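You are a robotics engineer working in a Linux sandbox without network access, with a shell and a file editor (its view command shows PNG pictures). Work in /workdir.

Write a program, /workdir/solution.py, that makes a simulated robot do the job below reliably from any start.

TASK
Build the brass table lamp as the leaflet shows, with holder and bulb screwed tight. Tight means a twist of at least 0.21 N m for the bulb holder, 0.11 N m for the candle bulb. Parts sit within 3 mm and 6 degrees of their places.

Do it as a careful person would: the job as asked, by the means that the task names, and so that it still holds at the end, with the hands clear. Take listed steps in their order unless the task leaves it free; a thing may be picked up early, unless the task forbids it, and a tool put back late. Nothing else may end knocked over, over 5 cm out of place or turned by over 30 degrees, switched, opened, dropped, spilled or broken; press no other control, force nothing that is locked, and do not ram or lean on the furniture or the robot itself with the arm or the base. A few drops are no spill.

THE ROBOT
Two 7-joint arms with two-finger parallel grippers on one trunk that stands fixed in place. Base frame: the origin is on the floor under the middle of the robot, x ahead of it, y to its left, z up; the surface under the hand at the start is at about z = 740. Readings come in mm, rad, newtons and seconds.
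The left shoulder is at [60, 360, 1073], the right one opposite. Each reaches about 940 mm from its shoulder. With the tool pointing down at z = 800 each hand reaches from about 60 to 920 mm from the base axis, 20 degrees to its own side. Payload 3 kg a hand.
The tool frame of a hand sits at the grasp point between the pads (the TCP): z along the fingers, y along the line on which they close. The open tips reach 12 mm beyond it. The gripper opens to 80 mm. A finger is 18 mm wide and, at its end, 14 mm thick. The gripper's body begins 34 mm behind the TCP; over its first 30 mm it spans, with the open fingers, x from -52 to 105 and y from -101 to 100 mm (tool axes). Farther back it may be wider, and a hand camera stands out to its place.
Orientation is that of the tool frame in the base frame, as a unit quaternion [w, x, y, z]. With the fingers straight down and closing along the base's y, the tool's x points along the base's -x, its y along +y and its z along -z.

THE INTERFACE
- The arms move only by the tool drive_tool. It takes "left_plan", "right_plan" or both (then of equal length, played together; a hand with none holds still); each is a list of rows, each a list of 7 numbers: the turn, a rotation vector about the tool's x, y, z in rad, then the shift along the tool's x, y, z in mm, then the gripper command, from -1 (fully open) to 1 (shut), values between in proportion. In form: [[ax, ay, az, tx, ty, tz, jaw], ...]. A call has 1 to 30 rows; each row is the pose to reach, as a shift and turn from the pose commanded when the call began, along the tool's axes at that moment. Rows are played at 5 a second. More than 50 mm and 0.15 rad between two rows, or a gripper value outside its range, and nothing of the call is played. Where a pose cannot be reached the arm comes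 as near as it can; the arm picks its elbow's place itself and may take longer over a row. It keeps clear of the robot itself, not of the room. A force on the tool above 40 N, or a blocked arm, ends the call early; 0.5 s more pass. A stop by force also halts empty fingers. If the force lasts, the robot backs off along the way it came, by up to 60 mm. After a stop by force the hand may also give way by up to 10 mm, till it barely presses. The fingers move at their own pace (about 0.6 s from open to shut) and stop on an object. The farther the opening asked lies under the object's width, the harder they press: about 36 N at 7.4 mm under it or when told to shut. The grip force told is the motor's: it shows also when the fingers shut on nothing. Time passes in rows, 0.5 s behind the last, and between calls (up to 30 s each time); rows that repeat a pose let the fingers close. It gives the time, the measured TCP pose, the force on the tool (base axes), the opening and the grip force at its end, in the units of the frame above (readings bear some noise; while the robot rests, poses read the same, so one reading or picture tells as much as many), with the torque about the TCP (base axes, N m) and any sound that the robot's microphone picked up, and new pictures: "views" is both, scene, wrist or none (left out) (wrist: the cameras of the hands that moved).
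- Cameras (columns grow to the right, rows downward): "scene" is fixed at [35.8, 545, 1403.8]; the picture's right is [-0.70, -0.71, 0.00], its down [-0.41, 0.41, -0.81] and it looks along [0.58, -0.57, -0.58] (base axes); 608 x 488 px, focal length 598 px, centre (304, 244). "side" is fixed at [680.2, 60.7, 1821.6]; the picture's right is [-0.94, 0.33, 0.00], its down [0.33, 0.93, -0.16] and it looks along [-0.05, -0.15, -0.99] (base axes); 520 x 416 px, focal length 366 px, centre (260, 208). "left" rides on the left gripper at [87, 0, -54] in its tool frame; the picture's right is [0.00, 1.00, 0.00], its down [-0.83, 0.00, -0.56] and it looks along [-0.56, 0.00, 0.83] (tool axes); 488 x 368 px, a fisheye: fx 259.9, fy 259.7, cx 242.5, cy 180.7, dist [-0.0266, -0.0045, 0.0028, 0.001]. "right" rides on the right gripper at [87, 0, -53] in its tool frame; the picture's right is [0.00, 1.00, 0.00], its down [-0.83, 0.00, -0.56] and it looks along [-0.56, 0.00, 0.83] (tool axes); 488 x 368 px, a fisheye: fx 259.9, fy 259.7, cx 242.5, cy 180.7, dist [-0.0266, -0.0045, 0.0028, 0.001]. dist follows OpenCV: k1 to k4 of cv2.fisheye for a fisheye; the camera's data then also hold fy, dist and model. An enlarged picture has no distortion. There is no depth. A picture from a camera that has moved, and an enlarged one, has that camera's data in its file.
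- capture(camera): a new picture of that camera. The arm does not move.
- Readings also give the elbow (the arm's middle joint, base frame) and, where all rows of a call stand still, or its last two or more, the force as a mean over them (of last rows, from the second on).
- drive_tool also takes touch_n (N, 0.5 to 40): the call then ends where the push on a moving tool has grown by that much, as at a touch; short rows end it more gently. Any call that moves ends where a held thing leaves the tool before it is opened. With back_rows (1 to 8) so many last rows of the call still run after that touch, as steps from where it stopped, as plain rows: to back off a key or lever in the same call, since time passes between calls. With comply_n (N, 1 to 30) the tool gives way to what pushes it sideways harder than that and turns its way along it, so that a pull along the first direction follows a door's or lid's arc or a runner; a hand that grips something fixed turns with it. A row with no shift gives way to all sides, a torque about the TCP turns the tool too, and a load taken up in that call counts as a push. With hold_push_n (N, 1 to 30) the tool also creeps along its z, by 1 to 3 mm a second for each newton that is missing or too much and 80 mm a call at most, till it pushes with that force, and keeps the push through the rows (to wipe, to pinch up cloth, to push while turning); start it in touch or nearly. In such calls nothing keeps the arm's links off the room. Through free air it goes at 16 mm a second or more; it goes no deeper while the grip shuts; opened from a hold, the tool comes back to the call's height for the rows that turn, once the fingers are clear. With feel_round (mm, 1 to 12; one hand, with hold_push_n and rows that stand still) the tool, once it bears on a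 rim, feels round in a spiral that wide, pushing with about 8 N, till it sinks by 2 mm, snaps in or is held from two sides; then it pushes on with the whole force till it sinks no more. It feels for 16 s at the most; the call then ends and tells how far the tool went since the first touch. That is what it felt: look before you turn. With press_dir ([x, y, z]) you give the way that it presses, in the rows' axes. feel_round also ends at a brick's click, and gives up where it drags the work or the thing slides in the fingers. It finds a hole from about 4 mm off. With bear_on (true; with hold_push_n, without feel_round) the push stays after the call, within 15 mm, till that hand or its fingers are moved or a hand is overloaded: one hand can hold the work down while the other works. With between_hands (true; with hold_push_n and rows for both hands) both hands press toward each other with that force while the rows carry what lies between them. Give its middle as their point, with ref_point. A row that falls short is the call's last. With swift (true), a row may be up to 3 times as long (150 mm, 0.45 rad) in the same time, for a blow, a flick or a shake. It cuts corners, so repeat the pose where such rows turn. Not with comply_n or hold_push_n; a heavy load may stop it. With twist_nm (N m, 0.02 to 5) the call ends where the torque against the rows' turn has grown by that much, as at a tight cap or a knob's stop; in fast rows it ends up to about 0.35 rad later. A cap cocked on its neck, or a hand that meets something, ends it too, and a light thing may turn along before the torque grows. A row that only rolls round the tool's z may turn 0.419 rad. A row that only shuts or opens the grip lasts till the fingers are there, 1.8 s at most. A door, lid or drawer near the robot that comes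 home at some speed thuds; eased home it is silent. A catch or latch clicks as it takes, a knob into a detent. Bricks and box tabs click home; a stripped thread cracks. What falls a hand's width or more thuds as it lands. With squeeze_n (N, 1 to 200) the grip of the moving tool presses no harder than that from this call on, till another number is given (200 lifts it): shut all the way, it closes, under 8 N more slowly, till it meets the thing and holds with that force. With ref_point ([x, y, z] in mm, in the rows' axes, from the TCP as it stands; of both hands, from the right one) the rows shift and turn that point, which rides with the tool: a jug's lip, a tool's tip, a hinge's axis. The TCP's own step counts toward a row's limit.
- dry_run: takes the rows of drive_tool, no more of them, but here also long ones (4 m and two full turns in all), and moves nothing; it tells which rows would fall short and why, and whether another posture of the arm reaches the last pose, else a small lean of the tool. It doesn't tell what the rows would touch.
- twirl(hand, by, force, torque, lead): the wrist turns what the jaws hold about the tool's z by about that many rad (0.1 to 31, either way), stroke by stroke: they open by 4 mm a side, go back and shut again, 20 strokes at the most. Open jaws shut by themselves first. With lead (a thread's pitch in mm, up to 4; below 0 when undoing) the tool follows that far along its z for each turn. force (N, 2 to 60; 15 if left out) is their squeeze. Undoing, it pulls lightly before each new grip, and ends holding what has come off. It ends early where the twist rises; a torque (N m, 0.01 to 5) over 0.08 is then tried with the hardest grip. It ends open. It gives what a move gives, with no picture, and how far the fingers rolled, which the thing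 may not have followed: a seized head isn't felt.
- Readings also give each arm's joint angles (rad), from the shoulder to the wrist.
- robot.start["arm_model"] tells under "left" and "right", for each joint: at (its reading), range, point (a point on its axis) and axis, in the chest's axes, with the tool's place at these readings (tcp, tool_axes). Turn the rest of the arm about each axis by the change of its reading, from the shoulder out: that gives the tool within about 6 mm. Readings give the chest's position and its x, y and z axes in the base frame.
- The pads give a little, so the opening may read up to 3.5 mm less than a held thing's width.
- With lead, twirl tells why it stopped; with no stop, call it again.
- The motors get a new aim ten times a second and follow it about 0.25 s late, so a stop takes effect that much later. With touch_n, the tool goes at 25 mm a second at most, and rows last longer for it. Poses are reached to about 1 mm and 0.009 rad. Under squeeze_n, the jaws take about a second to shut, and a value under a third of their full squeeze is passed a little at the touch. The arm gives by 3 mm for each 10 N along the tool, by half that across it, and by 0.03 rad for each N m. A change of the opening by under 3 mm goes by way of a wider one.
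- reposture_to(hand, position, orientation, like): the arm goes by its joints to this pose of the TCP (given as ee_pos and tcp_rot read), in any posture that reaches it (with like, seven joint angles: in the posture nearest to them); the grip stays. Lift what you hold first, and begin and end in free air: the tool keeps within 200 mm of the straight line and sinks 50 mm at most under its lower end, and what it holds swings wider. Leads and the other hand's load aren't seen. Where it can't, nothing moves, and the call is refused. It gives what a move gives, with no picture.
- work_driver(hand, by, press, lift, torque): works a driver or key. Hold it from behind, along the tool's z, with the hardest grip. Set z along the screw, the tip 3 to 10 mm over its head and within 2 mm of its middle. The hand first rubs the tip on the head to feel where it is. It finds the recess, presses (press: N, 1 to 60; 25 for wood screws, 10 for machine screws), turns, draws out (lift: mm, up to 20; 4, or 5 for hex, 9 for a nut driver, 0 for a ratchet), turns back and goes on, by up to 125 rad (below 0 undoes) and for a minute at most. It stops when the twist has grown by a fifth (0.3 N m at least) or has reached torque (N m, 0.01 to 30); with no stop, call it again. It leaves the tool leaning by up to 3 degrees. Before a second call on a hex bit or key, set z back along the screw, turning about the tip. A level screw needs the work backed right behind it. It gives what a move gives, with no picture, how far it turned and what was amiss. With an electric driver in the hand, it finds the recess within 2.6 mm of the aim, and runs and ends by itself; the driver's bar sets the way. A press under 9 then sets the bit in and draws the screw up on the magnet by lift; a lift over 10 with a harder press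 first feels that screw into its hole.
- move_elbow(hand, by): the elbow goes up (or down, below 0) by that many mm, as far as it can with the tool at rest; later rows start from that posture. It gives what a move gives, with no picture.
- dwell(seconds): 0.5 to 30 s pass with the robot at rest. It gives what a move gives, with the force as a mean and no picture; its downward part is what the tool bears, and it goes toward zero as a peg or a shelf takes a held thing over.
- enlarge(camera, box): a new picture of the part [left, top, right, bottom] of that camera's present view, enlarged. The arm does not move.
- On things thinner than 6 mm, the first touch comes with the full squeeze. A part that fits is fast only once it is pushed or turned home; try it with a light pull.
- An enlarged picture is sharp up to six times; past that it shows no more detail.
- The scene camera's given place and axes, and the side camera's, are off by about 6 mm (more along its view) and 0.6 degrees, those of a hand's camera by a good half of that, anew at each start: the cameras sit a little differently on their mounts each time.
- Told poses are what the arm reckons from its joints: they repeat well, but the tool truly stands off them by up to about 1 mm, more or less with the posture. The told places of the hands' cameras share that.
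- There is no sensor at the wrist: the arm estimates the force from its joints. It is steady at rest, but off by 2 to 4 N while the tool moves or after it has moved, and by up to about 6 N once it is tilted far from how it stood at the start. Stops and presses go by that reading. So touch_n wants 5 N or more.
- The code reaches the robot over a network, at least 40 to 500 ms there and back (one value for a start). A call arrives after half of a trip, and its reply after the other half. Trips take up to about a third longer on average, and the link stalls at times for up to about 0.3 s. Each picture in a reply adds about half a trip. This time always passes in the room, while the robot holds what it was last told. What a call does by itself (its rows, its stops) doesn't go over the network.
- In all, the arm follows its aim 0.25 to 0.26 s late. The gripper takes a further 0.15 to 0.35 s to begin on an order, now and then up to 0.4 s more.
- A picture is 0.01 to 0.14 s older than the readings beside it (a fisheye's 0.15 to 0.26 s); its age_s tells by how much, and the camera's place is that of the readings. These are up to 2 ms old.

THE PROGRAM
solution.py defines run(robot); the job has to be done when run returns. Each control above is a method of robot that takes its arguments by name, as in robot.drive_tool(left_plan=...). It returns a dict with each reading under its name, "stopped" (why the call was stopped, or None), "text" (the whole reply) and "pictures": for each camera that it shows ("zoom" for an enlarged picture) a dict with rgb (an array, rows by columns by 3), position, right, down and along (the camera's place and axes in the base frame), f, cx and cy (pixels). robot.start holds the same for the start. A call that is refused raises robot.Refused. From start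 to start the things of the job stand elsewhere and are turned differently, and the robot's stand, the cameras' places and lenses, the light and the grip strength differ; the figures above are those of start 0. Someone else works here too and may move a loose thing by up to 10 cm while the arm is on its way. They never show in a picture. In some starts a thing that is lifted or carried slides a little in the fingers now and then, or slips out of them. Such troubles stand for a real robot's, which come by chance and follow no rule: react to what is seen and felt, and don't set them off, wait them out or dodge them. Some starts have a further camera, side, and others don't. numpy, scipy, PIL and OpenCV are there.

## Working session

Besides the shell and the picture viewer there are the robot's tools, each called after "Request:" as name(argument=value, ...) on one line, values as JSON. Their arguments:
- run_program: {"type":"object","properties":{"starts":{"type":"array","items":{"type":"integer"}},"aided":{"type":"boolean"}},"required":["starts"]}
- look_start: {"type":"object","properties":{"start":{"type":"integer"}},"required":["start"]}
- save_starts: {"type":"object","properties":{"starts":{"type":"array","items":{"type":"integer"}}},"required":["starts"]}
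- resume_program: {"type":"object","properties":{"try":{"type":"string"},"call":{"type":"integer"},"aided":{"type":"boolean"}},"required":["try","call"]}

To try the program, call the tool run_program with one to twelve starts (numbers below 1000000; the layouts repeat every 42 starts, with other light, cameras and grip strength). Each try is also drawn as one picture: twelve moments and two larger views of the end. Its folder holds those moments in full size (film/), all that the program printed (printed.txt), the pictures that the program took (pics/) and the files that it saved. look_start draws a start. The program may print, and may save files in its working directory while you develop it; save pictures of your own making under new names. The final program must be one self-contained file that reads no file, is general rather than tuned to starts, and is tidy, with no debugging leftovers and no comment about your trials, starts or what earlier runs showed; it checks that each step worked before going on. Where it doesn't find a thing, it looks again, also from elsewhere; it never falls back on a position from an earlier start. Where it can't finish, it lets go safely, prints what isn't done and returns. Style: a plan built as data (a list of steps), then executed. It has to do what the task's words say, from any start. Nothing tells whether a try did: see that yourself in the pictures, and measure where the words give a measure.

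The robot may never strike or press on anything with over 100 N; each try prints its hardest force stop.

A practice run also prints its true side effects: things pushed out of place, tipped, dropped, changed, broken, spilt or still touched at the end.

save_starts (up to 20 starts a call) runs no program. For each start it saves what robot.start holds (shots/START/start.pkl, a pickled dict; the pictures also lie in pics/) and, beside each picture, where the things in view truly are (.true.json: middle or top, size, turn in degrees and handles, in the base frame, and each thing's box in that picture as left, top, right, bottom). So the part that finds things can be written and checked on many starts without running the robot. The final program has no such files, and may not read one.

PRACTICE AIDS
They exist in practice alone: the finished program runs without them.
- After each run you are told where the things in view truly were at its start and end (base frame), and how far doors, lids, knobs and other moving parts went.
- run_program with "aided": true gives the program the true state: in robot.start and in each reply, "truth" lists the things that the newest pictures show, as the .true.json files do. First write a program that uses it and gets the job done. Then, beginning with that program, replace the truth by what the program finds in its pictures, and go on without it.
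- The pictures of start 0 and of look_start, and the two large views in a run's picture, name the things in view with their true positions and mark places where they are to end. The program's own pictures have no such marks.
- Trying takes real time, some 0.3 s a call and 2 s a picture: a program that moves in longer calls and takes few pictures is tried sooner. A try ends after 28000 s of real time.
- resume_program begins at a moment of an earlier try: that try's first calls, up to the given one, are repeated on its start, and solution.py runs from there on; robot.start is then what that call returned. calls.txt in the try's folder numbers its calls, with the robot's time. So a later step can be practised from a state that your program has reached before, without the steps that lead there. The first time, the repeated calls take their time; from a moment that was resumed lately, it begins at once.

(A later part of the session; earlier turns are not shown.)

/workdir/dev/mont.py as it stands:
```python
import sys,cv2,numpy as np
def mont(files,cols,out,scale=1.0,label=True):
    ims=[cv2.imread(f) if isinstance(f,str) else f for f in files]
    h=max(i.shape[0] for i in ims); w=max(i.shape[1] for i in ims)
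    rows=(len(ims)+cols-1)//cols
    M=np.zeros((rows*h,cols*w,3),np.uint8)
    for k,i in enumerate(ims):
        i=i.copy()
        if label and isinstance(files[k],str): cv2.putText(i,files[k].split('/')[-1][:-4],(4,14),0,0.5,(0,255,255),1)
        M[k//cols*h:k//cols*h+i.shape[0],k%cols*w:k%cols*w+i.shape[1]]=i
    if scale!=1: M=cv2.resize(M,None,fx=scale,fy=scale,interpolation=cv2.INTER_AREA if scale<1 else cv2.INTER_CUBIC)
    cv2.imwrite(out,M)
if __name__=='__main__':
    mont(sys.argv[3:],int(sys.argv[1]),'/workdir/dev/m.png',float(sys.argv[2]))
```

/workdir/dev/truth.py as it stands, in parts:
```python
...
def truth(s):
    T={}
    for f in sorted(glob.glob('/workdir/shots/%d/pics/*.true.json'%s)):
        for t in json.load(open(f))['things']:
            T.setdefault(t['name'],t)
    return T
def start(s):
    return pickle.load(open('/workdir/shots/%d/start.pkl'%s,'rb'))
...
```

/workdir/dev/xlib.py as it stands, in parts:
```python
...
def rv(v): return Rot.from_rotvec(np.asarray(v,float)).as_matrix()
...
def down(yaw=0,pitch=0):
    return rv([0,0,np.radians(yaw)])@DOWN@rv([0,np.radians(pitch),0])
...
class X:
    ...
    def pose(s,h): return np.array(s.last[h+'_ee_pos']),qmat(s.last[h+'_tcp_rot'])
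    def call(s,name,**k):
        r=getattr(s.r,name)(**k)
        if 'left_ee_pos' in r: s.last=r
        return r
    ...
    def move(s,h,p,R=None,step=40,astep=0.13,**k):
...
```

```bash
cd /workdir; cat dev/dv.py; cat dev/xlib.py; cat dev/t12.py dev/t13.py; ls dev runs; cat dev/x3.py | head -120
```

```text
# dev helpers: load the program's source and saved views
import glob,json,sys,os,time
sys.path.insert(0,'/workdir/dev')
exec(''.join(open(f).read() for f in sorted(glob.glob('/workdir/dev/src/*.py'))))
from truth import truth,start
from mont import mont
np.set_printoptions(precision=2,suppress=True,linewidth=170)
def _q(q): return Rotation.from_quat([q[1],q[2],q[3],q[0]]).as_matrix()
import functools
@functools.cache
def told_mount(st,h):
    S=start(st); d=S['pictures'][h]
    return Pose(np.array(S[h+'_ee_pos']),_q(S[h+'_tcp_rot'])).inverse()*Pose(np.array(d['position']),Rotation.from_matrix(np.array([d['right'],d['down'],d['along']]).T).as_matrix())
def loadview(path,hand=None,mount=None):
    d=json.load(open(path+'.json')); d['rgb']=cv2.imread(path+'.png')[:,:,::-1].copy(); s=d['state']
    if hand is None: hand=min(('left','right'),key=lambda h:abs(np.linalg.norm(np.array(s[h+'_ee_pos'])-d['position'])-102))
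    tool=Pose(np.array(s[hand+'_ee_pos']),_q(s[hand+'_tcp_rot']))
    cam=Pose(np.array(d['position']),Rotation.from_matrix(np.array([d['right'],d['down'],d['along']]).T).as_matrix())
    told=told_mount(int(path.split('_start')[1].split('/')[0]),hand)
    v=View(d,Camera(told) if mount is None else mount[hand],tool,s[hand+'_finger_gap']); v.hand=hand; v.state=s
    return v
def draw(view,items,k=1,box=None):
    im=cv2.resize(view.rgb[:,:,::-1],None,fx=k,fy=k,interpolation=cv2.INTER_CUBIC)
    for shape,pose in items:
        p,t=shape.edges(pose.inward(view.camera.p)); p=pose.outward(p); uv=view.project(p); ok=view.sees(p,uv)
        for q,o in zip(uv,ok):
            if abs(q).max()<1e4: cv2.circle(im,(int((q[0]*k-.5)*16),int((q[1]*k-.5)*16)),14,(0,0,255) if o else (255,128,0),-1,cv2.LINE_AA,4)
    return im
import pickle
def mounts(s):
    M=pickle.load(open('/workdir/dev/mounts.pkl','rb')); return {h:Camera(Pose(*M[s,h]) if (s,h) in M else told_mount(s,h)) for h in('left','right')}
def crop(view,im,shape,pose,k=1,size=400,pad=1.25):
    uv=view.project(pose.outward(shape.corners))*k; c=(uv.max(0)+uv.min(0))/2; w=(uv.max(0)-uv.min(0)).max()*pad
    A=np.array([[size/w,0,size/2-c[0]*size/w],[0,size/w,size/2-c[1]*size/w]]); return cv2.warpAffine(im,A,(size,size),flags=cv2.INTER_CUBIC)

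def robust(match, reach):
    return np.sqrt(match.weights / (1 + (match.misses / (0.6 * reach)) ** 2))
SURV={int(d.split('start')[1]):d for d in sorted(glob.glob('/workdir/runs/01[34]_start*'))}
def survey_views(s,pre='s'):
    M=mounts(s); vs=[loadview('%s/%s%d_%s'%(SURV[s],pre,i,h),h,M) for i in range(4) for h in('left','right')]
    for h in M: M[h].grey=table_grey([v for v in vs if v.hand==h])
    return vs
import numpy as np, cv2, time, pickle, json
from scipy.spatial.transform import Rotation as Rot
def unit(v):
    v=np.asarray(v,float); return v/np.linalg.norm(v)
def qmat(q): return Rot.from_quat([q[1],q[2],q[3],q[0]]).as_matrix()
def rv(v): return Rot.from_rotvec(np.asarray(v,float)).as_matrix()
DOWN=np.diag([-1.,1,-1])
def down(yaw=0,pitch=0):
    return rv([0,0,np.radians(yaw)])@DOWN@rv([0,np.radians(pitch),0])
CAM_P=np.array([87.,0,-54]); CAM_A=unit([-0.5628,0,0.8266])
class X:
    def __init__(s,robot):
        s.r=robot; s.last=robot.start; s.jaw={'left':-1,'right':-1}; s.n=0; s.log=[]
    def pose(s,h): return np.array(s.last[h+'_ee_pos']),qmat(s.last[h+'_tcp_rot'])
    def call(s,name,**k):
        r=getattr(s.r,name)(**k)
        if 'left_ee_pos' in r: s.last=r
        return r
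    def rows(s,h,p,R,step=40,astep=0.13,jaw=None):
        p0,R0=s.pose(h); t=R0.T@(np.array(p,float)-p0); a=Rot.from_matrix(R0.T@R).as_rotvec()
        n=int(max(1,np.ceil(np.linalg.norm(t)/step),np.ceil(np.linalg.norm(a)/astep)))
        j=s.jaw[h] if jaw is None else jaw
        return [[*map(float,a*(i+1)/n),*map(float,t*(i+1)/n),j] for i in range(n)]
    def move(s,h,p,R=None,step=40,astep=0.13,**k):
        if R is None: R=s.pose(h)[1]
        while True:
            rows=s.rows(h,p,R,step,astep)
            r=s.call('drive_tool',**{h+'_plan':rows[:30]},views='none',**k)
            if len(rows)<=30 or r['stopped']: break
        q,Q=s.pose(h)
        print('move',h,np.round(p,1),'err',np.round(q-p,1),np.round(np.degrees(Rot.from_matrix(Q@R.T).as_rotvec()),2),'F',r[h+'_ft_force'],'t',r['time_s'],r['stopped'] or '')
        return r
    def grip(s,h,j,**k):
        s.jaw[h]=j
        r=s.call('drive_tool',**{h+'_plan':[[0,0,0,0,0,0,j]]},views='none',**k)
        print('grip',h,j,r[h+'_finger_gap'],r[h+'_finger_force'],r['time_s'])
        return r
    def save(s,name,p):
        cv2.imwrite(name+'.png',p['rgb'][:,:,::-1])
        d={k:(v.tolist() if hasattr(v,'tolist') else v) for k,v in p.items() if k!='rgb'}
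        d['state']={k:s.last[k] for k in s.last if k.startswith(('left','right'))}
        json.dump(d,open(name+'.json','w'))
    def snap(s,cam,name):
        r=s.r.capture(camera=cam); s.save(name,r['pictures'][cam]); return r
    def campose(s,cam):
        c=dict(s.r.start['pictures'][cam])
        if cam in('left','right'):
            p0=np.array(s.r.start[cam+'_ee_pos']);R0=qmat(s.r.start[cam+'_tcp_rot']); p,R=s.pose(cam)
            c['position']=p+R@R0.T@(c['position']-p0)
            for k in('right','down','along'): c[k]=R@R0.T@c[k]
        return c
    def zoom(s,cam,P,rad,name):
        c=s.campose(cam); d=np.array(P,float)-c['position']; v=np.array([d@c['right'],d@c['down'],d@c['along']])
        if 'dist' in c:
            th=np.arctan2(np.hypot(v[0],v[1]),v[2]); k=c['dist']; td=th*(1+k[0]*th**2+k[1]*th**4)
            uv=v[:2]/max(np.hypot(v[0],v[1]),1e-9)*td*c['f']+[c['cx'],c['cy']]
        else: uv=v[:2]/v[2]*c['f']+[c['cx'],c['cy']]
        w=rad/np.linalg.norm(d)*c['f']; H,W=c['rgb'].shape[:2]
        box=[int(max(0,uv[0]-w)),int(max(0,uv[1]-w)),int(min(W,uv[0]+w)),int(min(H,uv[1]+w))]
        r=s.r.enlarge(camera=cam,box=box); s.save(name,r['pictures']['zoom']); return r
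    def aim(s,h,P,dist,yaw,pitch):
        R=down(yaw,pitch); p=np.array(P,float)-R@(CAM_P+CAM_A*dist)
        return s.move(h,p,R)
    def fine(s,h,p,R=None,n=4,tol=.3):
        if R is None: R=s.pose(h)[1]
        es=[]
        for i in range(n):
            e=np.array(p)-s.pose(h)[0]; es.append(np.round(e,1).tolist())
            if np.abs(e).max()<tol: break
            s.call('drive_tool',**{h+'_plan':s.rows(h,p,R)},views='none')
        print('fine',es,np.round(np.array(p)-s.pose(h)[0],1))
    def extra(s,r):
        return ' | '.join(l for l in r['text'].split('\n') if not l.startswith(('left_','right_','chest','time_s','left joints','right joints')))
    def show(s,h,r,tag=''):
        print(tag,'t',r['time_s'],r[h+'_ee_pos'],'F',r[h+'_ft_force'],'T',r[h+'_torque'],'gap',r[h+'_finger_gap'],r[h+'_finger_force'],'j7',r[h+'_joint angles'][6],'stopped:',r['stopped'],s.extra(r))
BOXES=np.array([[-32,32,-102,102,-105,-34],[-52,-28,-20,20,-80,-44],[68,106,-15,15,-88,-46],[25,75,-8,8,-100,-65],[-12,12,-55,55,-34,12]],float)
def clear(p,R,pts):
    q=(pts-p)@R; lo=BOXES[:,0::2].copy(); hi=BOXES[:,1::2]; lo[:,2]=-400
    d=np.maximum(np.maximum(lo[None]-q[:,None],q[:,None]-hi[None]),0)
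    return np.linalg.norm(d,axis=2).min()
def cloud(t):
    c=np.array(t['centre']); r=t['size'][0]/2; z0,z1=t['foot_top_z']; a=np.linspace(0,2*np.pi,40)
    if t['name']=='leaflet':
        y,z=np.meshgrid(np.linspace(-210,210,40),np.linspace(0,265,40)); return np.c_[(c[0]-97+z*.728).ravel(),c[1]+y.ravel(),740+z.ravel()]
    if 'board' in t['name']:
        u,v=np.meshgrid(np.linspace(-.5,.5,40)*t['size'][0],np.linspace(-.5,.5,40)*t['size'][1]); return np.c_[u.ravel(),v.ravel(),0*u.ravel()]@rv([0,0,np.radians(t['yaw'])]).T+[c[0],c[1],750]
    out=[]
    for z in np.linspace(z0,z1,20):
        rr=r
        if t['name']=='lamp foot' and z>765: rr=5
        if t['name']=='pleated shade': rr=np.interp(z-z0,[0,72,73,94],[66,32,12,10])
        out.append(np.c_[c[0]+rr*np.cos(a),c[1]+rr*np.sin(a),z+0*a])
    return np.vstack(out)
def jawof(g): return float(np.clip(1-g/40,-1,1))
from dv import *
GT=pickle.load(open('gt.pkl','rb'))
PARTS=[FOOT,COLLAR,COLUMN,BEAD,SLEEVE,CUP,HOLDER,BULB,CHIMNEY,SHADE]
for s in map(int,sys.argv[1:]):
    vs=survey_views(s); t0=time.time(); T=truth(s); out=[]; items=[]
    for th in [LEAFLET,PARTS_BOARD,PEG_BOARD]:
        fs=sightings(vs,th,lambda g:1); f=fit_pose(vs,th.shape,fs[0].pose,[20,15,12,9,6,4,3,2,2],standing(TABLE)); items.append((th.shape,f.pose))
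        if th is LEAFLET: L=f.pose
        print(s,th.name,[round(x.score,2) for x in fs],f.pose.p.round(),round(np.degrees(rotvec(f.pose.R))[2]-90),round(f.score,2),T.get(th.name,{}).get('centre'),T.get(th.name,{}).get('yaw'))
    def allowed(g):
        q=L.inward(g); return ~((q[...,0]>0)&(abs(q[...,1])<215+.5*q[...,0]))
    for th in PARTS:
        fs=sightings(vs,th,allowed); g=Pose(*GT[s][th.name.split()[-1]]); m=th.shape.middle
        out.append(th.name+' '+' '.join('%.2f%s'%(f.score,'(%.0f,%.0f)'%(np.linalg.norm((f.pose.outward(m)-g.outward(m))[:2]),angle(f.pose.axis,g.axis)) if np.linalg.norm(f.pose.outward(m)-g.outward(m))<25 else '') for f in fs[:3]))
        items.append((th.shape,fs[0].pose))
    print('   ','; '.join(out),round(time.time()-t0))
mont([draw(v,items) for v in vs],4,'m.png')
from dv import *
GT=pickle.load(open('gt.pkl','rb')); rng=np.random.default_rng(0)
PARTS=[COLLAR,COLUMN,BEAD,SLEEVE,CUP,HOLDER,BULB,CHIMNEY,SHADE]
ims=[]
for s in (2,13,18,20):
    M={v.hand:v.source for v in survey_views(s)}
    for th in PARTS:
        n=th.name.split()[-1]; g=Pose(*GT[s][n]); m=th.shape.middle; o=[]
        for i in (0,1):
            v=loadview('../runs/013_start%d/p_%s_%d'%(s,n,i),mount=M); t0=time.time(); c=g.outward(m)+rng.uniform(-8,8,3)
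            f=identify([v],th,c); fl=fit_pose([v],th.shape,th.shape.flipped(f.pose),FINE,supported(th.shape))
            if (s,n) in((2,'holder'),(18,'chimney'),(20,'column'),(20,'shade'),(18,'holder')): ims.append(crop(v,draw(v,[(th.shape,f.pose)],2),th.shape,f.pose,2,380,1.1))
            o.append('e%.1f a%.0f s%.2f flip%.2f col%.2f'%(np.linalg.norm(f.pose.outward(m)-g.outward(m)),angle(f.pose.axis,g.axis),f.score,fl.score,match_outline([v],th,[f.pose],0)[0].score))
        t=time.time()-t0; w=[]
        for ot in PARTS:
            if ot is not th and (ot.colour==th.colour or {ot.colour,th.colour}<={'brown','black'} or {ot.colour,th.colour}<={'white','glass'}):
                f=identify([v],ot,c); w.append('%s %.2f/%.2f'%(ot.name,f.score,match_outline([v],ot,[f.pose],0)[0].score))
        if n in sys.argv[1:]: print(s,n,int(angle(g.axis,Z)),o,'%.1fs'%t,w)
mont(ims,5,'m.png')
dev:
dv.py
fitprof.py
gt.pkl
gt.py
m.png
mont.py
mounts.pkl
prof0.py
prof1.py
src
t1.py
t10.py
t11.py
t12.py
t13.py
t2.py
t3.py
t4.py
t5.py
t6.py
t7.py
t8.py
t9.py
truth.py
x1.py
x2.py
x3.py
x4.py
x5.py
x6.py
xlib.py

runs:
002_start1
005_start0
006_start0
007_start1
008_start1
009_start1
010_start1
011_start1
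012_start1
013_start13
013_start18
013_start2
013_start20
014_start0
014_start15
014_start16
014_start22
014_start26
014_start31
014_start36
014_start37
014_start4
014_start41
014_start5
014_start9
015_start2
def run(robot):
    x=X(robot); T={t['name']:t for t in robot.start['truth']}
    F=np.array(T['lamp foot']['centre']); tip=901
    x.move('right',[450,-350,1100],down(0))
    x.aim('left',[F[0],F[1],800],260,-90,-45); x.zoom('left',[F[0],F[1],760],80,'foot_a'); x.zoom('left',[F[0],F[1],890],25,'foot_b')
    x.move('left',[450,350,1100],down(0))
    for name,dz,low in [('lamp collar',-2,870),('fluted column',4,870),('china bead',9,0),('wooden sleeve',4,0),('brass cup',1,0),('bulb holder',6,0)]:
        t=T.pop(name); c=np.array(t['centre']); h='left' if c[1]>0 else 'right'; sg=1 if h=='left' else -1
        pts=np.vstack([cloud(u) for n,u in T.items()])
        p=np.array([c[0],c[1],t['foot_top_z'][1]-dz]); H=t['size'][2]
        yaw=max(range(-100,101,10),key=lambda y:min(clear(p,down(y),pts),25)-abs(y)*.01)
        print('==',name,yaw,clear(p,down(yaw),pts))
        x.jaw[h]=jawof(t['size'][0]+14)
        x.move(h,[p[0],p[1],1000],down(yaw)); x.move(h,p+[0,0,30],down(yaw)); x.move(h,p,down(yaw),step=8); x.fine(h,p,down(yaw))
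        x.grip(h,1,squeeze_n=200); x.move(h,[p[0],p[1],1000],down(yaw))
        n=name.split()[1]; b=H-dz; R=down(0)
        x.move(h,[F[0],F[1],1010],R); q=np.array([F[0],F[1],tip+b+4]); x.move(h,q+[0,0,35],R); x.zoom(h,q+[0,0,10],50,n+'_over')
        x.move(h,q,R,step=10); x.fine(h,q,R)
        r=x.move(h,[F[0],F[1],max(low,840)],R,step=4,touch_n=6); x.show(h,r,'down')
        if n=='holder': break
        if r['stopped'] and x.pose(h)[0][2]>tip+b-3:
            r=x.call('drive_tool',**{h+'_plan':[[0,0,0,0,0,0,1]]*3},hold_push_n=8,feel_round=4,views='none'); x.show(h,r,'feel')
            r=x.move(h,[*x.pose(h)[0][:2],max(low,840)],R,step=4,touch_n=6); x.show(h,r,'down')
        r=x.grip(h,jawof(t['size'][0]+14)); x.show(h,r,'open')
        r=x.move(h,[F[0],F[1],1000],R); print(x.extra(r))
        r=x.zoom(h,[F[0],F[1],830],100,n+'_on')
        for u in r['truth']:
            if u['name'] in(name,'lamp foot'): print(u)
        x.move(h,[450,sg*350,1100],down(0))
    r=x.call('twirl',hand=h,by=12,force=15,lead=1.25); x.show(h,r,'twirl')
    r=x.zoom(h,[F[0],F[1],900],60,n+'_on')
    for u in r['truth']:
        if u['name'] in(name,'lamp foot'): print(u)
```

View /workdir/start0/pics/000_scene.png

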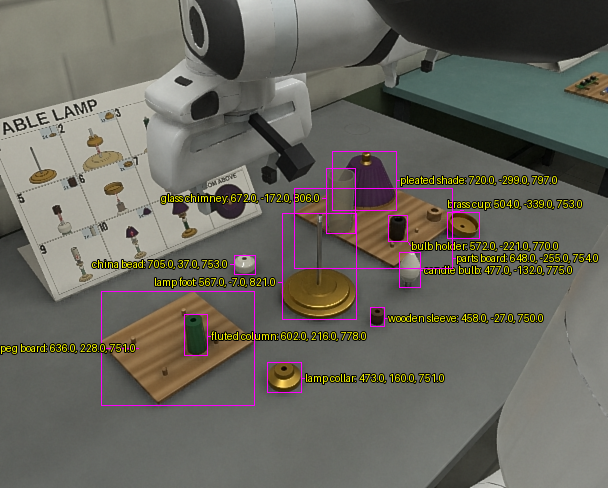

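```bash
cd /workdir/dev; cat truth.py; python3 -c "
from truth import *
import json
T=truth(2)
for k,v in T.items(): print(v)
S=start(0); print(S.keys()); print(json.dumps(S['arm_model']['left'])); print(S['text'][:1500])
"; cat x5.py
```

```text
import json,glob,pickle,os
def truth(s):
    T={}
    for f in sorted(glob.glob('/workdir/shots/%d/pics/*.true.json'%s)):
        for t in json.load(open(f))['things']:
            T.setdefault(t['name'],t)
    return T
def start(s):
    return pickle.load(open('/workdir/shots/%d/start.pkl'%s,'rb'))
STARTS=sorted(int(d) for d in os.listdir('/workdir/shots'))
{'name': 'lamp foot', 'centre': [680.0, 18.0, 821.0], 'size': [124.0, 124.0, 161.0], 'yaw': 154.0, 'tilt': 0, 'foot_top_z': [740.0, 901.0], 'box': [83, 167, 155, 267]}
{'name': 'lamp collar', 'centre': [492.0, 219.0, 751.0], 'size': [48.0, 48.0, 22.0], 'yaw': 60.0, 'tilt': 0, 'foot_top_z': [740.0, 762.0], 'box': [204, 73, 237, 107]}
{'name': 'fluted column', 'centre': [720.0, 267.0, 753.0], 'size': [30.0, 30.0, 56.0], 'yaw': -91.0, 'tilt': 92, 'foot_top_z': [732.0, 773.0], 'box': [244, 199, 260, 232]}
{'name': 'china bead', 'centre': [613.0, 349.0, 753.0], 'size': [36.0, 36.0, 26.0], 'yaw': 5.0, 'tilt': 0, 'foot_top_z': [740.0, 766.0], 'box': [293, 154, 317, 177]}
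{'name': 'wooden sleeve', 'centre': [429.0, -15.0, 750.0], 'size': [22.0, 22.0, 20.0], 'yaw': -92.0, 'tilt': 0, 'foot_top_z': [740.0, 760.0], 'box': [62, 58, 83, 78]}
{'name': 'brass cup', 'centre': [538.0, -37.0, 747.0], 'size': [58.0, 57.0, 15.0], 'yaw': 83.0, 'tilt': 0, 'foot_top_z': [740.0, 755.0], 'box': [61, 110, 94, 148]}
{'name': 'glass chimney', 'centre': [461.0, 52.0, 796.0], 'size': [50.0, 49.0, 112.0], 'yaw': -61.0, 'tilt': 0, 'foot_top_z': [740.0, 852.0], 'box': [54, 59, 130, 123]}
{'name': 'pleated shade', 'centre': [693.0, -342.0, 796.0], 'size': [132.0, 132.0, 94.0], 'yaw': -3.0, 'tilt': 8, 'foot_top_z': [739.0, 853.0], 'box': [-12, 176, 30, 231]}
{'name': 'bulb holder', 'centre': [768.0, -82.0, 755.0], 'size': [30.0, 30.0, 40.0], 'yaw': -31.0, 'tilt': 90, 'foot_top_z': [736.0, 774.0], 'box': [82, 219, 102, 239]}
{'name': 'candle bulb', 'centre': [572.0, -379.0, 775.0], 'size': [33.0, 33.0, 70.0], 'yaw': -101.0, 'tilt': 0, 'foot_top_z': [740.0, 810.0], 'box': [-29, 154, -10, 172]}
{'name': 'parts board', 'centre': [629.0, -225.0, 754.0], 'size': [216.0, 250.0, 28.0], 'yaw': -88.0, 'tilt': 0, 'foot_top_z': [740.0, 768.0], 'box': [-16, 107, 85, 224]}
{'name': 'peg board', 'centre': [600.0, 200.0, 751.0], 'size': [170.0, 160.0, 22.0], 'yaw': -90.0, 'tilt': 0, 'foot_top_z': [740.0, 762.0], 'box': [151, 108, 268, 198]}
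dict_keys(['stopped', 'text', 'time_s', 'left_ee_pos', 'left_tcp_rot', 'left_ft_force', 'left_torque', 'left_finger_gap', 'left_finger_force', 'left_joint angles', 'left_elbow', 'right_ee_pos', 'right_tcp_rot', 'right_ft_force', 'right_torque', 'right_finger_gap', 'right_finger_force', 'right_joint angles', 'right_elbow', 'chest position', 'chest axes', 'pictures', 'arm_model'])
{"at": [0.28047, -0.15516, 0.09093, 2.30436, 0.01745, 0.99065, 0.36076], "range": [[-2.86234, 2.86234], [-1.72788, 1.72788], [-2.86234, 2.86234], [0.10472, 3.03687], [-2.86234, 2.86234], [-0.57596, 3.12414], [-3.64774, 2.07694]], "point": [[60.0, 360.0, 0.0], [60.0, 360.0, 0.0], [13.1, 373.5, 312.2], [89.0, 343.8, 324.9], [431.4, 213.1, 183.8], [431.4, 213.1, 183.8], [513.9, 181.9, 76.9]], "axis": [[0.0, 0.0, -1.0], [0.2768, 0.9609, 0.0], [0.1484, -0.0428, -0.988], [0.3618, 0.9321, 0.014], [-0.783, 0.2957, 0.5472], [0.3529, 0.9357, -0.0006], [-0.0009, 0.001, 1.0]], "slides": [false, false, false, false, false, false, false], "tcp": [514.0, 181.8, -23.1], "tool_axes": [[-1.0, -0.0001, -0.0009], [-0.0001, 1.0, -0.001], [0.0009, -0.001, -1.0]]}
time_s: 0.0
left_ee_pos: [514.0, 181.6, 1049.9]
left_tcp_rot: [0.001, 0.0, 1.0, -0.001]
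left_ft_force: [0.0, 0.0, 0.0]
left_torque: [0.0, 0.0, 0.0]
left_finger_gap: 80.0
left_finger_force: 0.1
left_joint angles: [0.281, -0.155, 0.091, 2.304, 0.017, 0.991, 0.361]
left_elbow: [88.8, 344.2, 1398.0]
right_ee_pos: [601.6, -252.2, 1052.8]
right_tcp_rot: [0.0, 0.0, 1.0, 0.0]
right_ft_force: [0.0, 0.0, 0.0]
right_torque: [0.0, 0.0, 0.0]
right_finger_gap: 80.0
right_finger_force: 0.0
right_joint angles: [0.115, 0.031, 0.082, 2.079, -0.003, 1.03, 0.199]
right_elbow: [151.1, -342.8, 1385.9]
chest position: [0.0, -0.1, 1073.0]
chest axes: [[1.0, -0.0002, 0.0], [0.0002, 1.0, 0.0], [0.0, 0.0, 1.0]]
def both(x,L,R):
    a=x.rows('left',*L); b=x.rows('right',*R); n=max(len(a),len(b))
    f=lambda r:[[v*(i+1)/n for v in r[-1][:6]]+[r[-1][6]] for i in range(n)]
    return x.call('drive_tool',left_plan=f(a),right_plan=f(b),views='wrist')
def at(c,yaw,pitch):
    R=down(yaw,pitch); return np.array(c,float)-R@CAM_P,R
def run(robot):
    x=X(robot); T={t['name']:t for t in robot.start['truth']}
    k=0
    for cx,pitch,yl,yr in [(470,20,380,-130),(470,20,130,-380),(640,10,130,-380),(640,10,380,-130)]:
        r=both(x,at([cx,yl,1140],0,pitch),at([cx,yr,1140],0,pitch))
        for h in('left','right'):
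            x.save('s%d_%s'%(k,h),r['pictures'][h])
            x.save('z%d_%s'%(k,h),robot.enlarge(camera=h,box=[112,0,372,260])['pictures']['zoom'])
        k+=1
    if not FULL: return
    F=np.array(T['lamp foot']['centre']); F[2]=770
    for h,sg in(('left',1),('right',-1)):
        o='right' if sg>0 else 'left'
        x.move(o,[400,-sg*420,1100],down(0))
        for i,(yaw,pitch,z) in enumerate([(40,0,960),(-40,0,1080),(-80,25,1000),(-80,-20,1000),(-120,0,960),(-190,0,1080)]):
            R=down(sg*yaw,pitch); x.move(h,F-R[:,2]*(z-770)/-R[2,2],down(sg*(yaw+40)) if 0 else R)
            x.zoom(h,F+[0,0,20],85,'c%d_%s'%(i,h))
        x.move(h,[F[0],F[1],1080],down(-sg*90)); x.move(h,[F[0],F[1],1080],down(0))
        for n,t in T.items():
            c=np.array(t['centre'])
            if 'board' in n or n in('leaflet','lamp foot') or (c[1]>0)!=(sg>0): continue
            for i,dy in enumerate((-80,80)):
                x.move(h,[min(c[0]-30,740),c[1]+dy,980],down(0)); x.zoom(h,c,max(t['size'])*.6+18,'p_%s_%d'%(n.split()[1],i))
        x.move(h,[500,sg*300,1080],down(0))
    r=robot.dry_run(left_plan=[[0,0,0,-300,-300,200,-1],[0,0,0,-500,-300,300,-1],[0,0,-2.5,-200,-300,300,-1]]); print(r)
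    r=robot.dry_run(left_plan=[[0,0,0,-100,-300,200,-1]]); print(r)
```

```bash
cd /workdir/dev; python3 -c "
from truth import *
names=['lamp foot','lamp collar','fluted column','china bead','wooden sleeve','brass cup','bulb holder','candle bulb','glass chimney','pleated shade']
for s in range(42):
    T=truth(s); S=start(s)
    o=[]
    for n in names:
        t=T.get(n)
        if not t: o.append('   ?   '); continue
        o.append('%d,%d%s'%(t['centre'][0],t['centre'][1],'/%d'%t['tilt'] if t.get('tilt') else ''))
    print(s,' '.join(o), S.get('chest position'))
"
```

```text
0 567,-7 473,160 602,216 705,37 458,-27 504,-339/12 572,-221 477,-132 672,-172 720,-299 [0.0, -0.1, 1073.0]
1 506,3 707,240 686,162 564,393 592,318 396,-183 619,-165 475,-363 681,-50 607,-282 [0.1, 0.0, 1072.9]
2 680,18 492,219 720,267/92 613,349 429,-15 538,-37 768,-82/90 572,-379 461,52 693,-342/8 [-0.0, -0.1, 1073.1]
3 714,-75 578,233 451,109 809,53 436,-57 794,-210 504,-158 509,-315 639,-191 764,-330 [0.1, 0.1, 1072.9]
4 597,4 623,333 347,131/92 471,342 612,223 371,-23 347,-238 754,-257 515,-167 662,-404/6 [0.0, -0.0, 1073.0]
5 562,104 792,155 892,128 569,292 635,357 546,-47 675,-141 671,-265 746,71 820,-128 [0.0, -0.0, 1073.1]
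6 586,60 371,9 539,414/92 742,54 449,30 637,-59 630,-342 775,-74 426,133 625,-202 [0.1, 0.2, 1072.8]
7 558,-94 395,-6 618,222 683,-28 690,-113 399,-191 333,-326 723,-237 428,-284 638,-488/6 [0.0, 0.0, 1072.9]
8 498,152 636,522 371,287 445,269 768,162 699,145 673,73 466,-178 535,-252 728,-181/6 [-0.0, 0.1, 1073.0]
9 609,-80 759,-4 656,265 470,222 693,58/90 373,-165 516,-201 717,-290 355,-263 672,-505/6 [0.1, 0.2, 1072.9]
10 661,-77 445,17 676,102 769,38 762,-99 458,-328 382,-321 497,-73 402,-83 692,-390 [0.0, 0.1, 1072.8]
11 593,-8 722,239 627,354 401,-6 484,236/90 716,47 467,109 631,-292 336,-137 767,-309/7 [-0.1, -0.1, 1073.1]
12 633,47 779,152 784,43 504,191 705,267 572,-89 815,-18 711,-297 473,-300 735,-195 [-0.1, 0.0, 1072.9]
13 359,23 372,172 732,154 578,267 521,63 694,-67/18 556,-6 401,-209 644,29 642,-248 [-0.2, -0.2, 1073.0]
14 598,-93 387,-31 369,65 544,255 704,120 688,-236 435,-163 439,-318 342,-348 644,-422 [0.1, -0.1, 1073.0]
15 384,58 380,201 666,63 411,346 681,243 434,-113 548,65 722,-43 626,31/90 646,-226 [-0.0, -0.0, 1073.0]
16 540,50 701,146 533,209 368,268/94 693,247 334,-180 646,14 428,-138 398,76 650,-286 [-0.1, -0.0, 1073.0]
17 446,-105 559,267 418,83 616,-52 610,15 715,-141 610,-145 478,-445 473,-335 688,-431/6 [-0.1, -0.0, 1073.0]
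18 590,-50 745,-56 376,124 713,223 378,179 456,32 691,-252 472,-246 775,-89/90 509,-405/5 [0.1, 0.0, 1073.1]
19 576,106 842,422 700,275 498,439 530,246 482,-148 843,128 559,-29 708,110 810,-214/6 [0.0, 0.1, 1073.0]
20 601,24 458,-7 449,247/92 495,384/88 706,-29 427,-94 738,-111 497,-312 729,120 626,-329/8 [-0.2, -0.1, 1072.9]
21 464,48 685,229 568,227 345,80 684,114 350,-125 710,-131 688,-35 596,58 706,-263/6 [0.1, 0.1, 1072.9]
22 661,58 687,397 604,246 533,54 784,126 399,-153 421,19 620,-340 758,-16/90 798,-279/6 [-0.0, 0.1, 1073.0]
23 660,-96 688,247 397,80 457,6 489,73 499,-146 422,-413 715,-263 454,-232 703,-400 [-0.3, -0.2, 1072.9]
24 633,-8 527,132 847,-48 745,92 440,190 478,-99 741,-55 499,16 642,-151 726,-318 [-0.1, 0.2, 1073.1]
25 552,15 378,46 738,138/92 494,278 748,210 384,-62 565,-377 502,-228 742,8 687,-147 [-0.0, -0.1, 1073.2]
26 539,-23 666,-68 383,136 745,281 581,204 510,-154/12 705,33 772,-131 608,-416 686,-279 [0.2, 0.1, 1072.8]
27 667,52 801,257 658,306 530,102 456,209 450,4 405,-114 553,-275 792,117 718,-156 [-0.1, 0.0, 1073.1]
28 422,-51 682,171 567,-77 419,121 453,218 316,-305 353,-189 434,-189 561,-191 659,-419/7 [-0.1, 0.3, 1073.0]
29 394,-62 344,206 748,141 543,-37 425,90 387,-376 606,-105 522,-323 400,-215 662,-398 [0.0, 0.2, 1073.1]
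30 583,-52 724,312 743,163 769,29 584,204 521,-385 689,-3 722,-88 495,-169 783,-385/6 [-0.0, -0.1, 1073.0]
31 522,-95 675,-60 771,-12 435,50 704,31/90 592,-492 369,-305 594,-371 713,-236 729,-416/7 [0.1, -0.1, 1073.0]
32 713,-42 425,77 483,295 549,-80 449,215 707,-436 561,-200 457,-302 621,-184 670,-287 [-0.0, 0.1, 1073.1]
33 560,3 798,216 814,96 452,213 767,111 723,11 696,-98 617,-370 493,-177 812,-346/6 [0.1, -0.1, 1072.8]
34 636,-57 826,189 732,173 626,145 486,-1 483,-99 751,-49 621,-411 640,-186 789,-366/6 [0.1, 0.1, 1072.9]
35 706,65 745,230 455,355 679,375 510,124 799,-210/13 380,-16 483,-200 496,-10 670,-227 [-0.0, 0.1, 1072.9]
36 513,-36 794,29 662,-76 439,172 632,27 518,-307 787,-15 624,-422 848,-91/90 750,-283 [-0.0, 0.1, 1073.0]
37 720,-41 487,24 538,282 556,-54 605,178 583,-418/18 577,14 522,-246 651,-315 797,-405/7 [-0.0, -0.2, 1073.1]
38 412,24 758,170 483,272 786,277 462,-143 667,-28 451,-334 754,-192 521,-234 700,-387/7 [-0.1, 0.1, 1073.1]
39 517,-41 804,135 754,-50 661,78 684,-48 563,-206 658,-246 624,-175 836,45 808,-425/6 [0.1, 0.0, 1072.9]
40 692,7 400,76 721,241/92 540,282 763,148 424,-254 540,2 535,-365 450,-35 565,-174 [-0.1, 0.1, 1072.9]
41 648,94 664,444 594,413/92 718,274 735,418 823,141 481,-24 633,-254 854,32 801,-257/7 [-0.0, 0.1, 1073.0]
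```

```bash
cd /workdir
cat > dev/x7.py <<'E'
def run(robot):
    x=X(robot); x.move('right',[400,-420,1100],down(0)); out=[]
    from scipy.spatial.transform import Rotation as Rot
    def go(p,R):
        rows=x.rows('left',p,R)
        for i in range(3):
            rows=x.rows('left',p,R); r=x.call('drive_tool',left_plan=rows[:28]+[rows[:28][-1]]*2,views='none')
            if len(rows)<=28: break
        return r
    for P in PS:
        az=np.arctan2(P[1]-360,P[0]-60); yaw=np.degrees(az)-45
        for tilt in (35,60):
            for d in range(0,360,45):
                go(P,down(yaw))
                u=np.array([np.cos(az+np.radians(d)),np.sin(az+np.radians(d)),0]); R=rv(np.cross([0,0,-1],u)*np.radians(tilt))@down(yaw)
                dr=robot.dry_run(left_plan=[x.rows('left',P,R)[-1]])['text']
                t0=x.last['time_s']; r=go(P,R); q,Q=x.pose('left')
                out.append(dict(P=P,tilt=tilt,d=d,R=R,q=q,Q=Q,j=r['left_joint angles'],e=r['left_elbow'],dr=dr,stop=r['stopped'],t=r['time_s']-t0))
    pickle.dump(out,open('lean.pkl','wb'))
E
(cat dev/xlib.py; echo "PS=[[400,300,1000],[420,0,1000],[620,0,1000]]"; cat dev/x7.py) > solution.py; tail -n 60 runs/011_start1/printed.txt | cut -c1-260; tail -n 50 runs/012_start1/printed.txt | cut -c1-260
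```

```text
grip right 1 28.6 40.3 338.5
0.05 foot 32 rel -72 -> foot 32 rel -79 dyaw 48.2 0.05 -0.07 stopped in row 3 (right hand): the torque grew by the amount asked; th
0.1 foot 32 rel -73 -> foot 32 rel -81 dyaw 46.3 0.08 0.13 stopped in row 3 (right hand): the torque grew by the amount asked; th
0.15 foot 32 rel -72 -> foot 32 rel -101 dyaw 25.9 0.03 -0.07 stopped in row 11 (right hand): the torque grew by the amount asked; t
0.2 foot 32 rel -72 -> foot 32 rel -120 dyaw 7.6 0.12 -0.01 stopped in row 19 (right hand): the torque grew by the amount asked; t
0.25 foot 32 rel -72 -> foot 32 rel -126 dyaw 1.2 0.06 -0.2 stopped in row 22 (right hand): the torque grew by the amount asked; t
0.3 foot 32 rel -72 -> foot 32 rel -110 dyaw 16.5 0.03 -0.01 stopped in row 15 (right hand): the torque grew by the amount asked; t
0.35 foot 32 rel -72 -> foot 32 rel -126 dyaw 1.3 -0.11 -0.18 stopped in row 22 (right hand): the torque grew by the amount asked; t
0.4 foot 32 rel -72 -> foot 32 rel -131 dyaw -4.0 -0.06 -0.34 stopped in row 24 (right hand): the torque grew by the amount asked; t
0.1 foot 32 rel -71 -> foot 32 rel -88 dyaw 38.9 -0.02 0.01 stopped in row 6 (right hand): the torque grew by the amount asked; th
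0.15 foot 32 rel -71 -> foot 32 rel -107 dyaw 19.7 -0.15 -0.08 stopped in row 14 (right hand): the torque grew by the amount asked; t
0.2 foot 32 rel -72 -> foot 32 rel -112 dyaw 14.4 -0.18 -0.05 stopped in row 16 (right hand): the torque grew by the amount asked; t
0.25 foot 32 rel -71 -> foot 32 rel -93 dyaw 33.9 0.02 0.16 stopped in row 8 (right hand): the torque grew by the amount asked; th
0.3 foot 32 rel -72 -> foot 32 rel -125 dyaw 2.1 -0.06 -0.07 stopped in row 22 (right hand): the torque grew by the amount asked; t
grip right 1 28.6 40.3 338.5
0.25 foot 32 rel -35 z [892.0, 932.0] -> foot 32 rel -128 z [892.0, 932.0] 367.4 fingers rolled: 1.501 | strokes: 4 | stopped: the twist at the wrist rose to the torque asked for
grip right 1 28.6 40.1 369.9
0.3 foot 32 rel -36 z [892.0, 932.0] -> foot 24 rel -132 z [892.0, 932.0] 395.3 fingers rolled: 4.992 | strokes: 3
grip right 1 28.8 40.5 397.8
0.3 foot 24 rel -43 z [892.0, 932.0] -> foot 24 rel -129 z [892.0, 932.0] 424.6 fingers rolled: 1.1 | strokes: 4 | stopped: the twist at the wrist rose to the torque asked for
grip right 1 28.6 39.8 427.2
0.35 foot 24 rel -40 z [892.0, 932.0] -> foot 22 rel -135 z [892.0, 932.0] 458.9 fingers rolled: 4.311 | strokes: 4 | stopped: the twist at the wrist rose to the torque asked for
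grip right 1 28.6 40.2 461.0
0.4 foot 22 rel -44 z [892.0, 932.0] -> foot 20 rel -133 z [892.0, 932.0] 486.3 fingers rolled: 4.992 | strokes: 3
move right [ 506    3 1040] err [-0.9 -0.3  0.5] [0. 0. 0.] F [-0.6, 0.0, -1.0] t 488.3 
move right [ 475 -363 1040] err [-1.  -0.2  1.1] [-0.34  0.   -0.23] F [-1.1, -0.9, -0.8] t 491.8 
move right [ 475. -363.  832.] err [ 0.4  1.2 -0.7] [ 0.23 -0.11  0.34] F [-0.1, 0.0, 0.8] t 494.1 
move right [ 475. -363.  782.] err [ 0.2 -0.2  0.5] [ 0.23 -0.11 -0.34] F [-0.3, -0.6, 0.5] t 496.3 
grip right 1 31.5 19.1 498.4
move right [ 475 -363 1040] err [-2.1  0.3  0. ] [ 0.   -0.46 -0.11] F [0.1, -0.9, -0.1] t 500.7 
move right [ 506.3    3.  1040. ] err [-0.9  0.8 -0.3] [-0.11 -0.11  0.11] F [-2.3, 0.5, 1.4] t 503.9 
move right [506.3   3.  980. ] err [-0.4 -0.3  0.3] [-0.11 -0.11  0.11] F [-0.6, -0.2, 0.3] t 505.1 
fine [[0.4, 0.3, -0.3], [0.3, 0.4, 0.1], [-0.6, -0.2, 0.4], [0.4, 0.3, 0.1]] [0.3 0.4 0.2]
move right [506.3   3.  950. ] err [-0.3  0.2 20.3] [ 0.23  0.34 -0.34] F [-0.6, -0.2, -0.2] t 511.4 stopped in row 5 (right hand): the force on the tool changed by as much as was asked; the commanded pose now lies on the row's line, as far along as the tool g
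 t 511.4 [506.0, 3.2, 970.3] F [-0.6, -0.2, -0.2] T [-0.08, 0.01, -0.02] gap 31.5 19.2 j7 0.801 stopped: stopped in row 5 (right hand): the force on the tool changed by as much as was asked; the commanded pose now lies on the row's line, as far along as the to
foot -113 rel -250 z [928.0, 998.0]
 t 542.0 [506.9, 3.5, 968.5] F [1.0, -0.1, -0.1] T [-0.13, -0.02, -0.05] gap 49.4 0.0 j7 0.771 stopped: None fingers rolled: 6.283 | strokes: 3
foot -113 rel -250 z [922.0, 992.0]
 t 608.9 [505.8, 3.0, 962.6] F [-0.2, 1.3, 1.5] T [-0.23, -0.08, -0.04] gap 48.3 0.1 j7 0.539 stopped: the twist at the wrist rose to the torque asked for fingers rolled: 12.776 | strokes: 6 | stopped: the twist at the wrist rose to the torque asked for
foot -113 rel 69 z [916.0, 986.0]
grip right 1 30.9 39.8 611.5
0.21  foot -113 rel 64 z [916.0, 986.0] foot 20 rel -133 z [892.0, 932.0]
0.45  foot -114 rel 59 z [916.0, 986.0] foot 20 rel -134 z [892.0, 932.0]
0.43  foot -118 rel 60 z [916.0, 986.0] foot 20 rel -138 z [892.0, 932.0]
0.4  foot -118 rel 59 z [916.0, 986.0] foot 20 rel -138 z [892.0, 932.0]
0.48  foot -122 rel 60 z [916.0, 986.0] foot 17 rel -139 z [892.0, 932.0]
0.63  foot -126 rel 59 z [916.0, 986.0] foot 13 rel -140 z [892.0, 932.0]
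0.31  foot -131 rel 60 z [916.0, 986.0] foot 9 rel -140 z [892.0, 932.0]
0.34  foot -137 rel 60 z [916.0, 986.0] foot 4 rel -141 z [892.0, 932.0]
0.36  foot -141 rel 59 z [916.0, 986.0] foot -1 rel -140 z [892.0, 932.0]
0.28  foot -147 rel 60 z [916.0, 986.0] foot -6 rel -141 z [892.0, 932.0]
0.41  foot -152 rel 60 z [916.0, 986.0] foot -11 rel -141 z [892.0, 932.0]
0.44  foot -157 rel 59 z [916.0, 986.0] foot -16 rel -141 z [892.0, 932.0]
0.5  foot -163 rel 60 z [916.0, 986.0] foot -21 rel -142 z [892.0, 932.0]
0.29  foot -168 rel 59 z [916.0, 986.0] foot -26 rel -142 z [892.0, 932.0]
0.31  foot -174 rel 60 z [916.0, 986.0] foot -31 rel -143 z [892.0, 932.0]
0.55  foot -179 rel 60 z [916.0, 986.0] foot -37 rel -142 z [892.0, 932.0]
0.48  foot 179 rel 59 z [916.0, 986.0] foot -38 rel -143 z [892.0, 932.0]
0.35  foot 177 rel 59 z [916.0, 986.0] foot -40 rel -143 z [892.0, 932.0]
0.27  foot 175 rel 60 z [916.0, 986.0] foot -42 rel -143 z [892.0, 932.0]
0.39  foot 171 rel 60 z [916.0, 986.0] foot -45 rel -144 z [892.0, 932.0]
0.21  foot 166 rel 60 z [916.0, 986.0] foot -50 rel -144 z [892.0, 932.0]
0.17  foot 161 rel 59 z [916.0, 986.0] foot -55 rel -144 z [892.0, 932.0]
```

Request:
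run_program(starts=[1])

```text
start 1: the program ran to its end; ended at 278 s after 145 calls; force stops 0; side effects: none; picture: runs/016_start1/film.png
truly, at the start (base frame, mm): lamp foot middle [506.0, 3.0, 821.0], turned 32.0 degrees; lamp collar middle [707.0, 240.0, 751.0], turned 49.0 degrees; fluted column middle [686.0, 162.0, 768.0], turned 37.0 degrees; china bead middle [564.0, 393.0, 753.0], turned -43.0 degrees; wooden sleeve middle [592.0, 318.0, 750.0], turned 64.0 degrees; brass cup middle [396.0, -183.0, 747.0], turned -102.0 degrees; glass chimney middle [681.0, -50.0, 796.0], turned 7.0 degrees; pleated shade middle [607.0, -282.0, 797.0], turned -9.0 degrees; bulb holder middle [619.0, -165.0, 770.0], turned -148.0 degrees; candle bulb middle [475.0, -363.0, 775.0], turned -3.0 degrees; peg board middle [550.0, 200.0, 751.0], turned -90.0 degrees; parts board middle [590.0, -215.0, 754.0], turned -90.0 degrees; leaflet middle [861.0, 38.0, 873.0], turned -90.0 degrees
truly, at the end (base frame, mm): lamp foot middle [506.0, 3.0, 821.0], turned 32.0 degrees; lamp collar middle [707.0, 240.0, 751.0], turned 49.0 degrees; fluted column middle [686.0, 162.0, 768.0], turned 37.0 degrees; china bead middle [564.0, 393.0, 753.0], turned -43.0 degrees; wooden sleeve middle [592.0, 318.0, 750.0], turned 64.0 degrees; brass cup middle [396.0, -183.0, 747.0], turned -102.0 degrees; glass chimney middle [681.0, -50.0, 796.0], turned 7.0 degrees; pleated shade middle [607.0, -282.0, 797.0], turned -9.0 degrees; bulb holder middle [619.0, -165.0, 770.0], turned -148.0 degrees; candle bulb middle [475.0, -363.0, 775.0], turned -3.0 degrees; leaflet middle [861.0, 38.0, 873.0], turned -90.0 degrees; peg board middle [550.0, 200.0, 751.0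], turned -90.0 degrees; parts board middle [590.0, -215.0, 754.0], turned -90.0 degrees
move right [ 400 -420 1100] err [-0.5 -0.1  0.4] [ 0.23 -0.23  0.  ] F [-0.2, -0.3, 0.9] t 1.9
```

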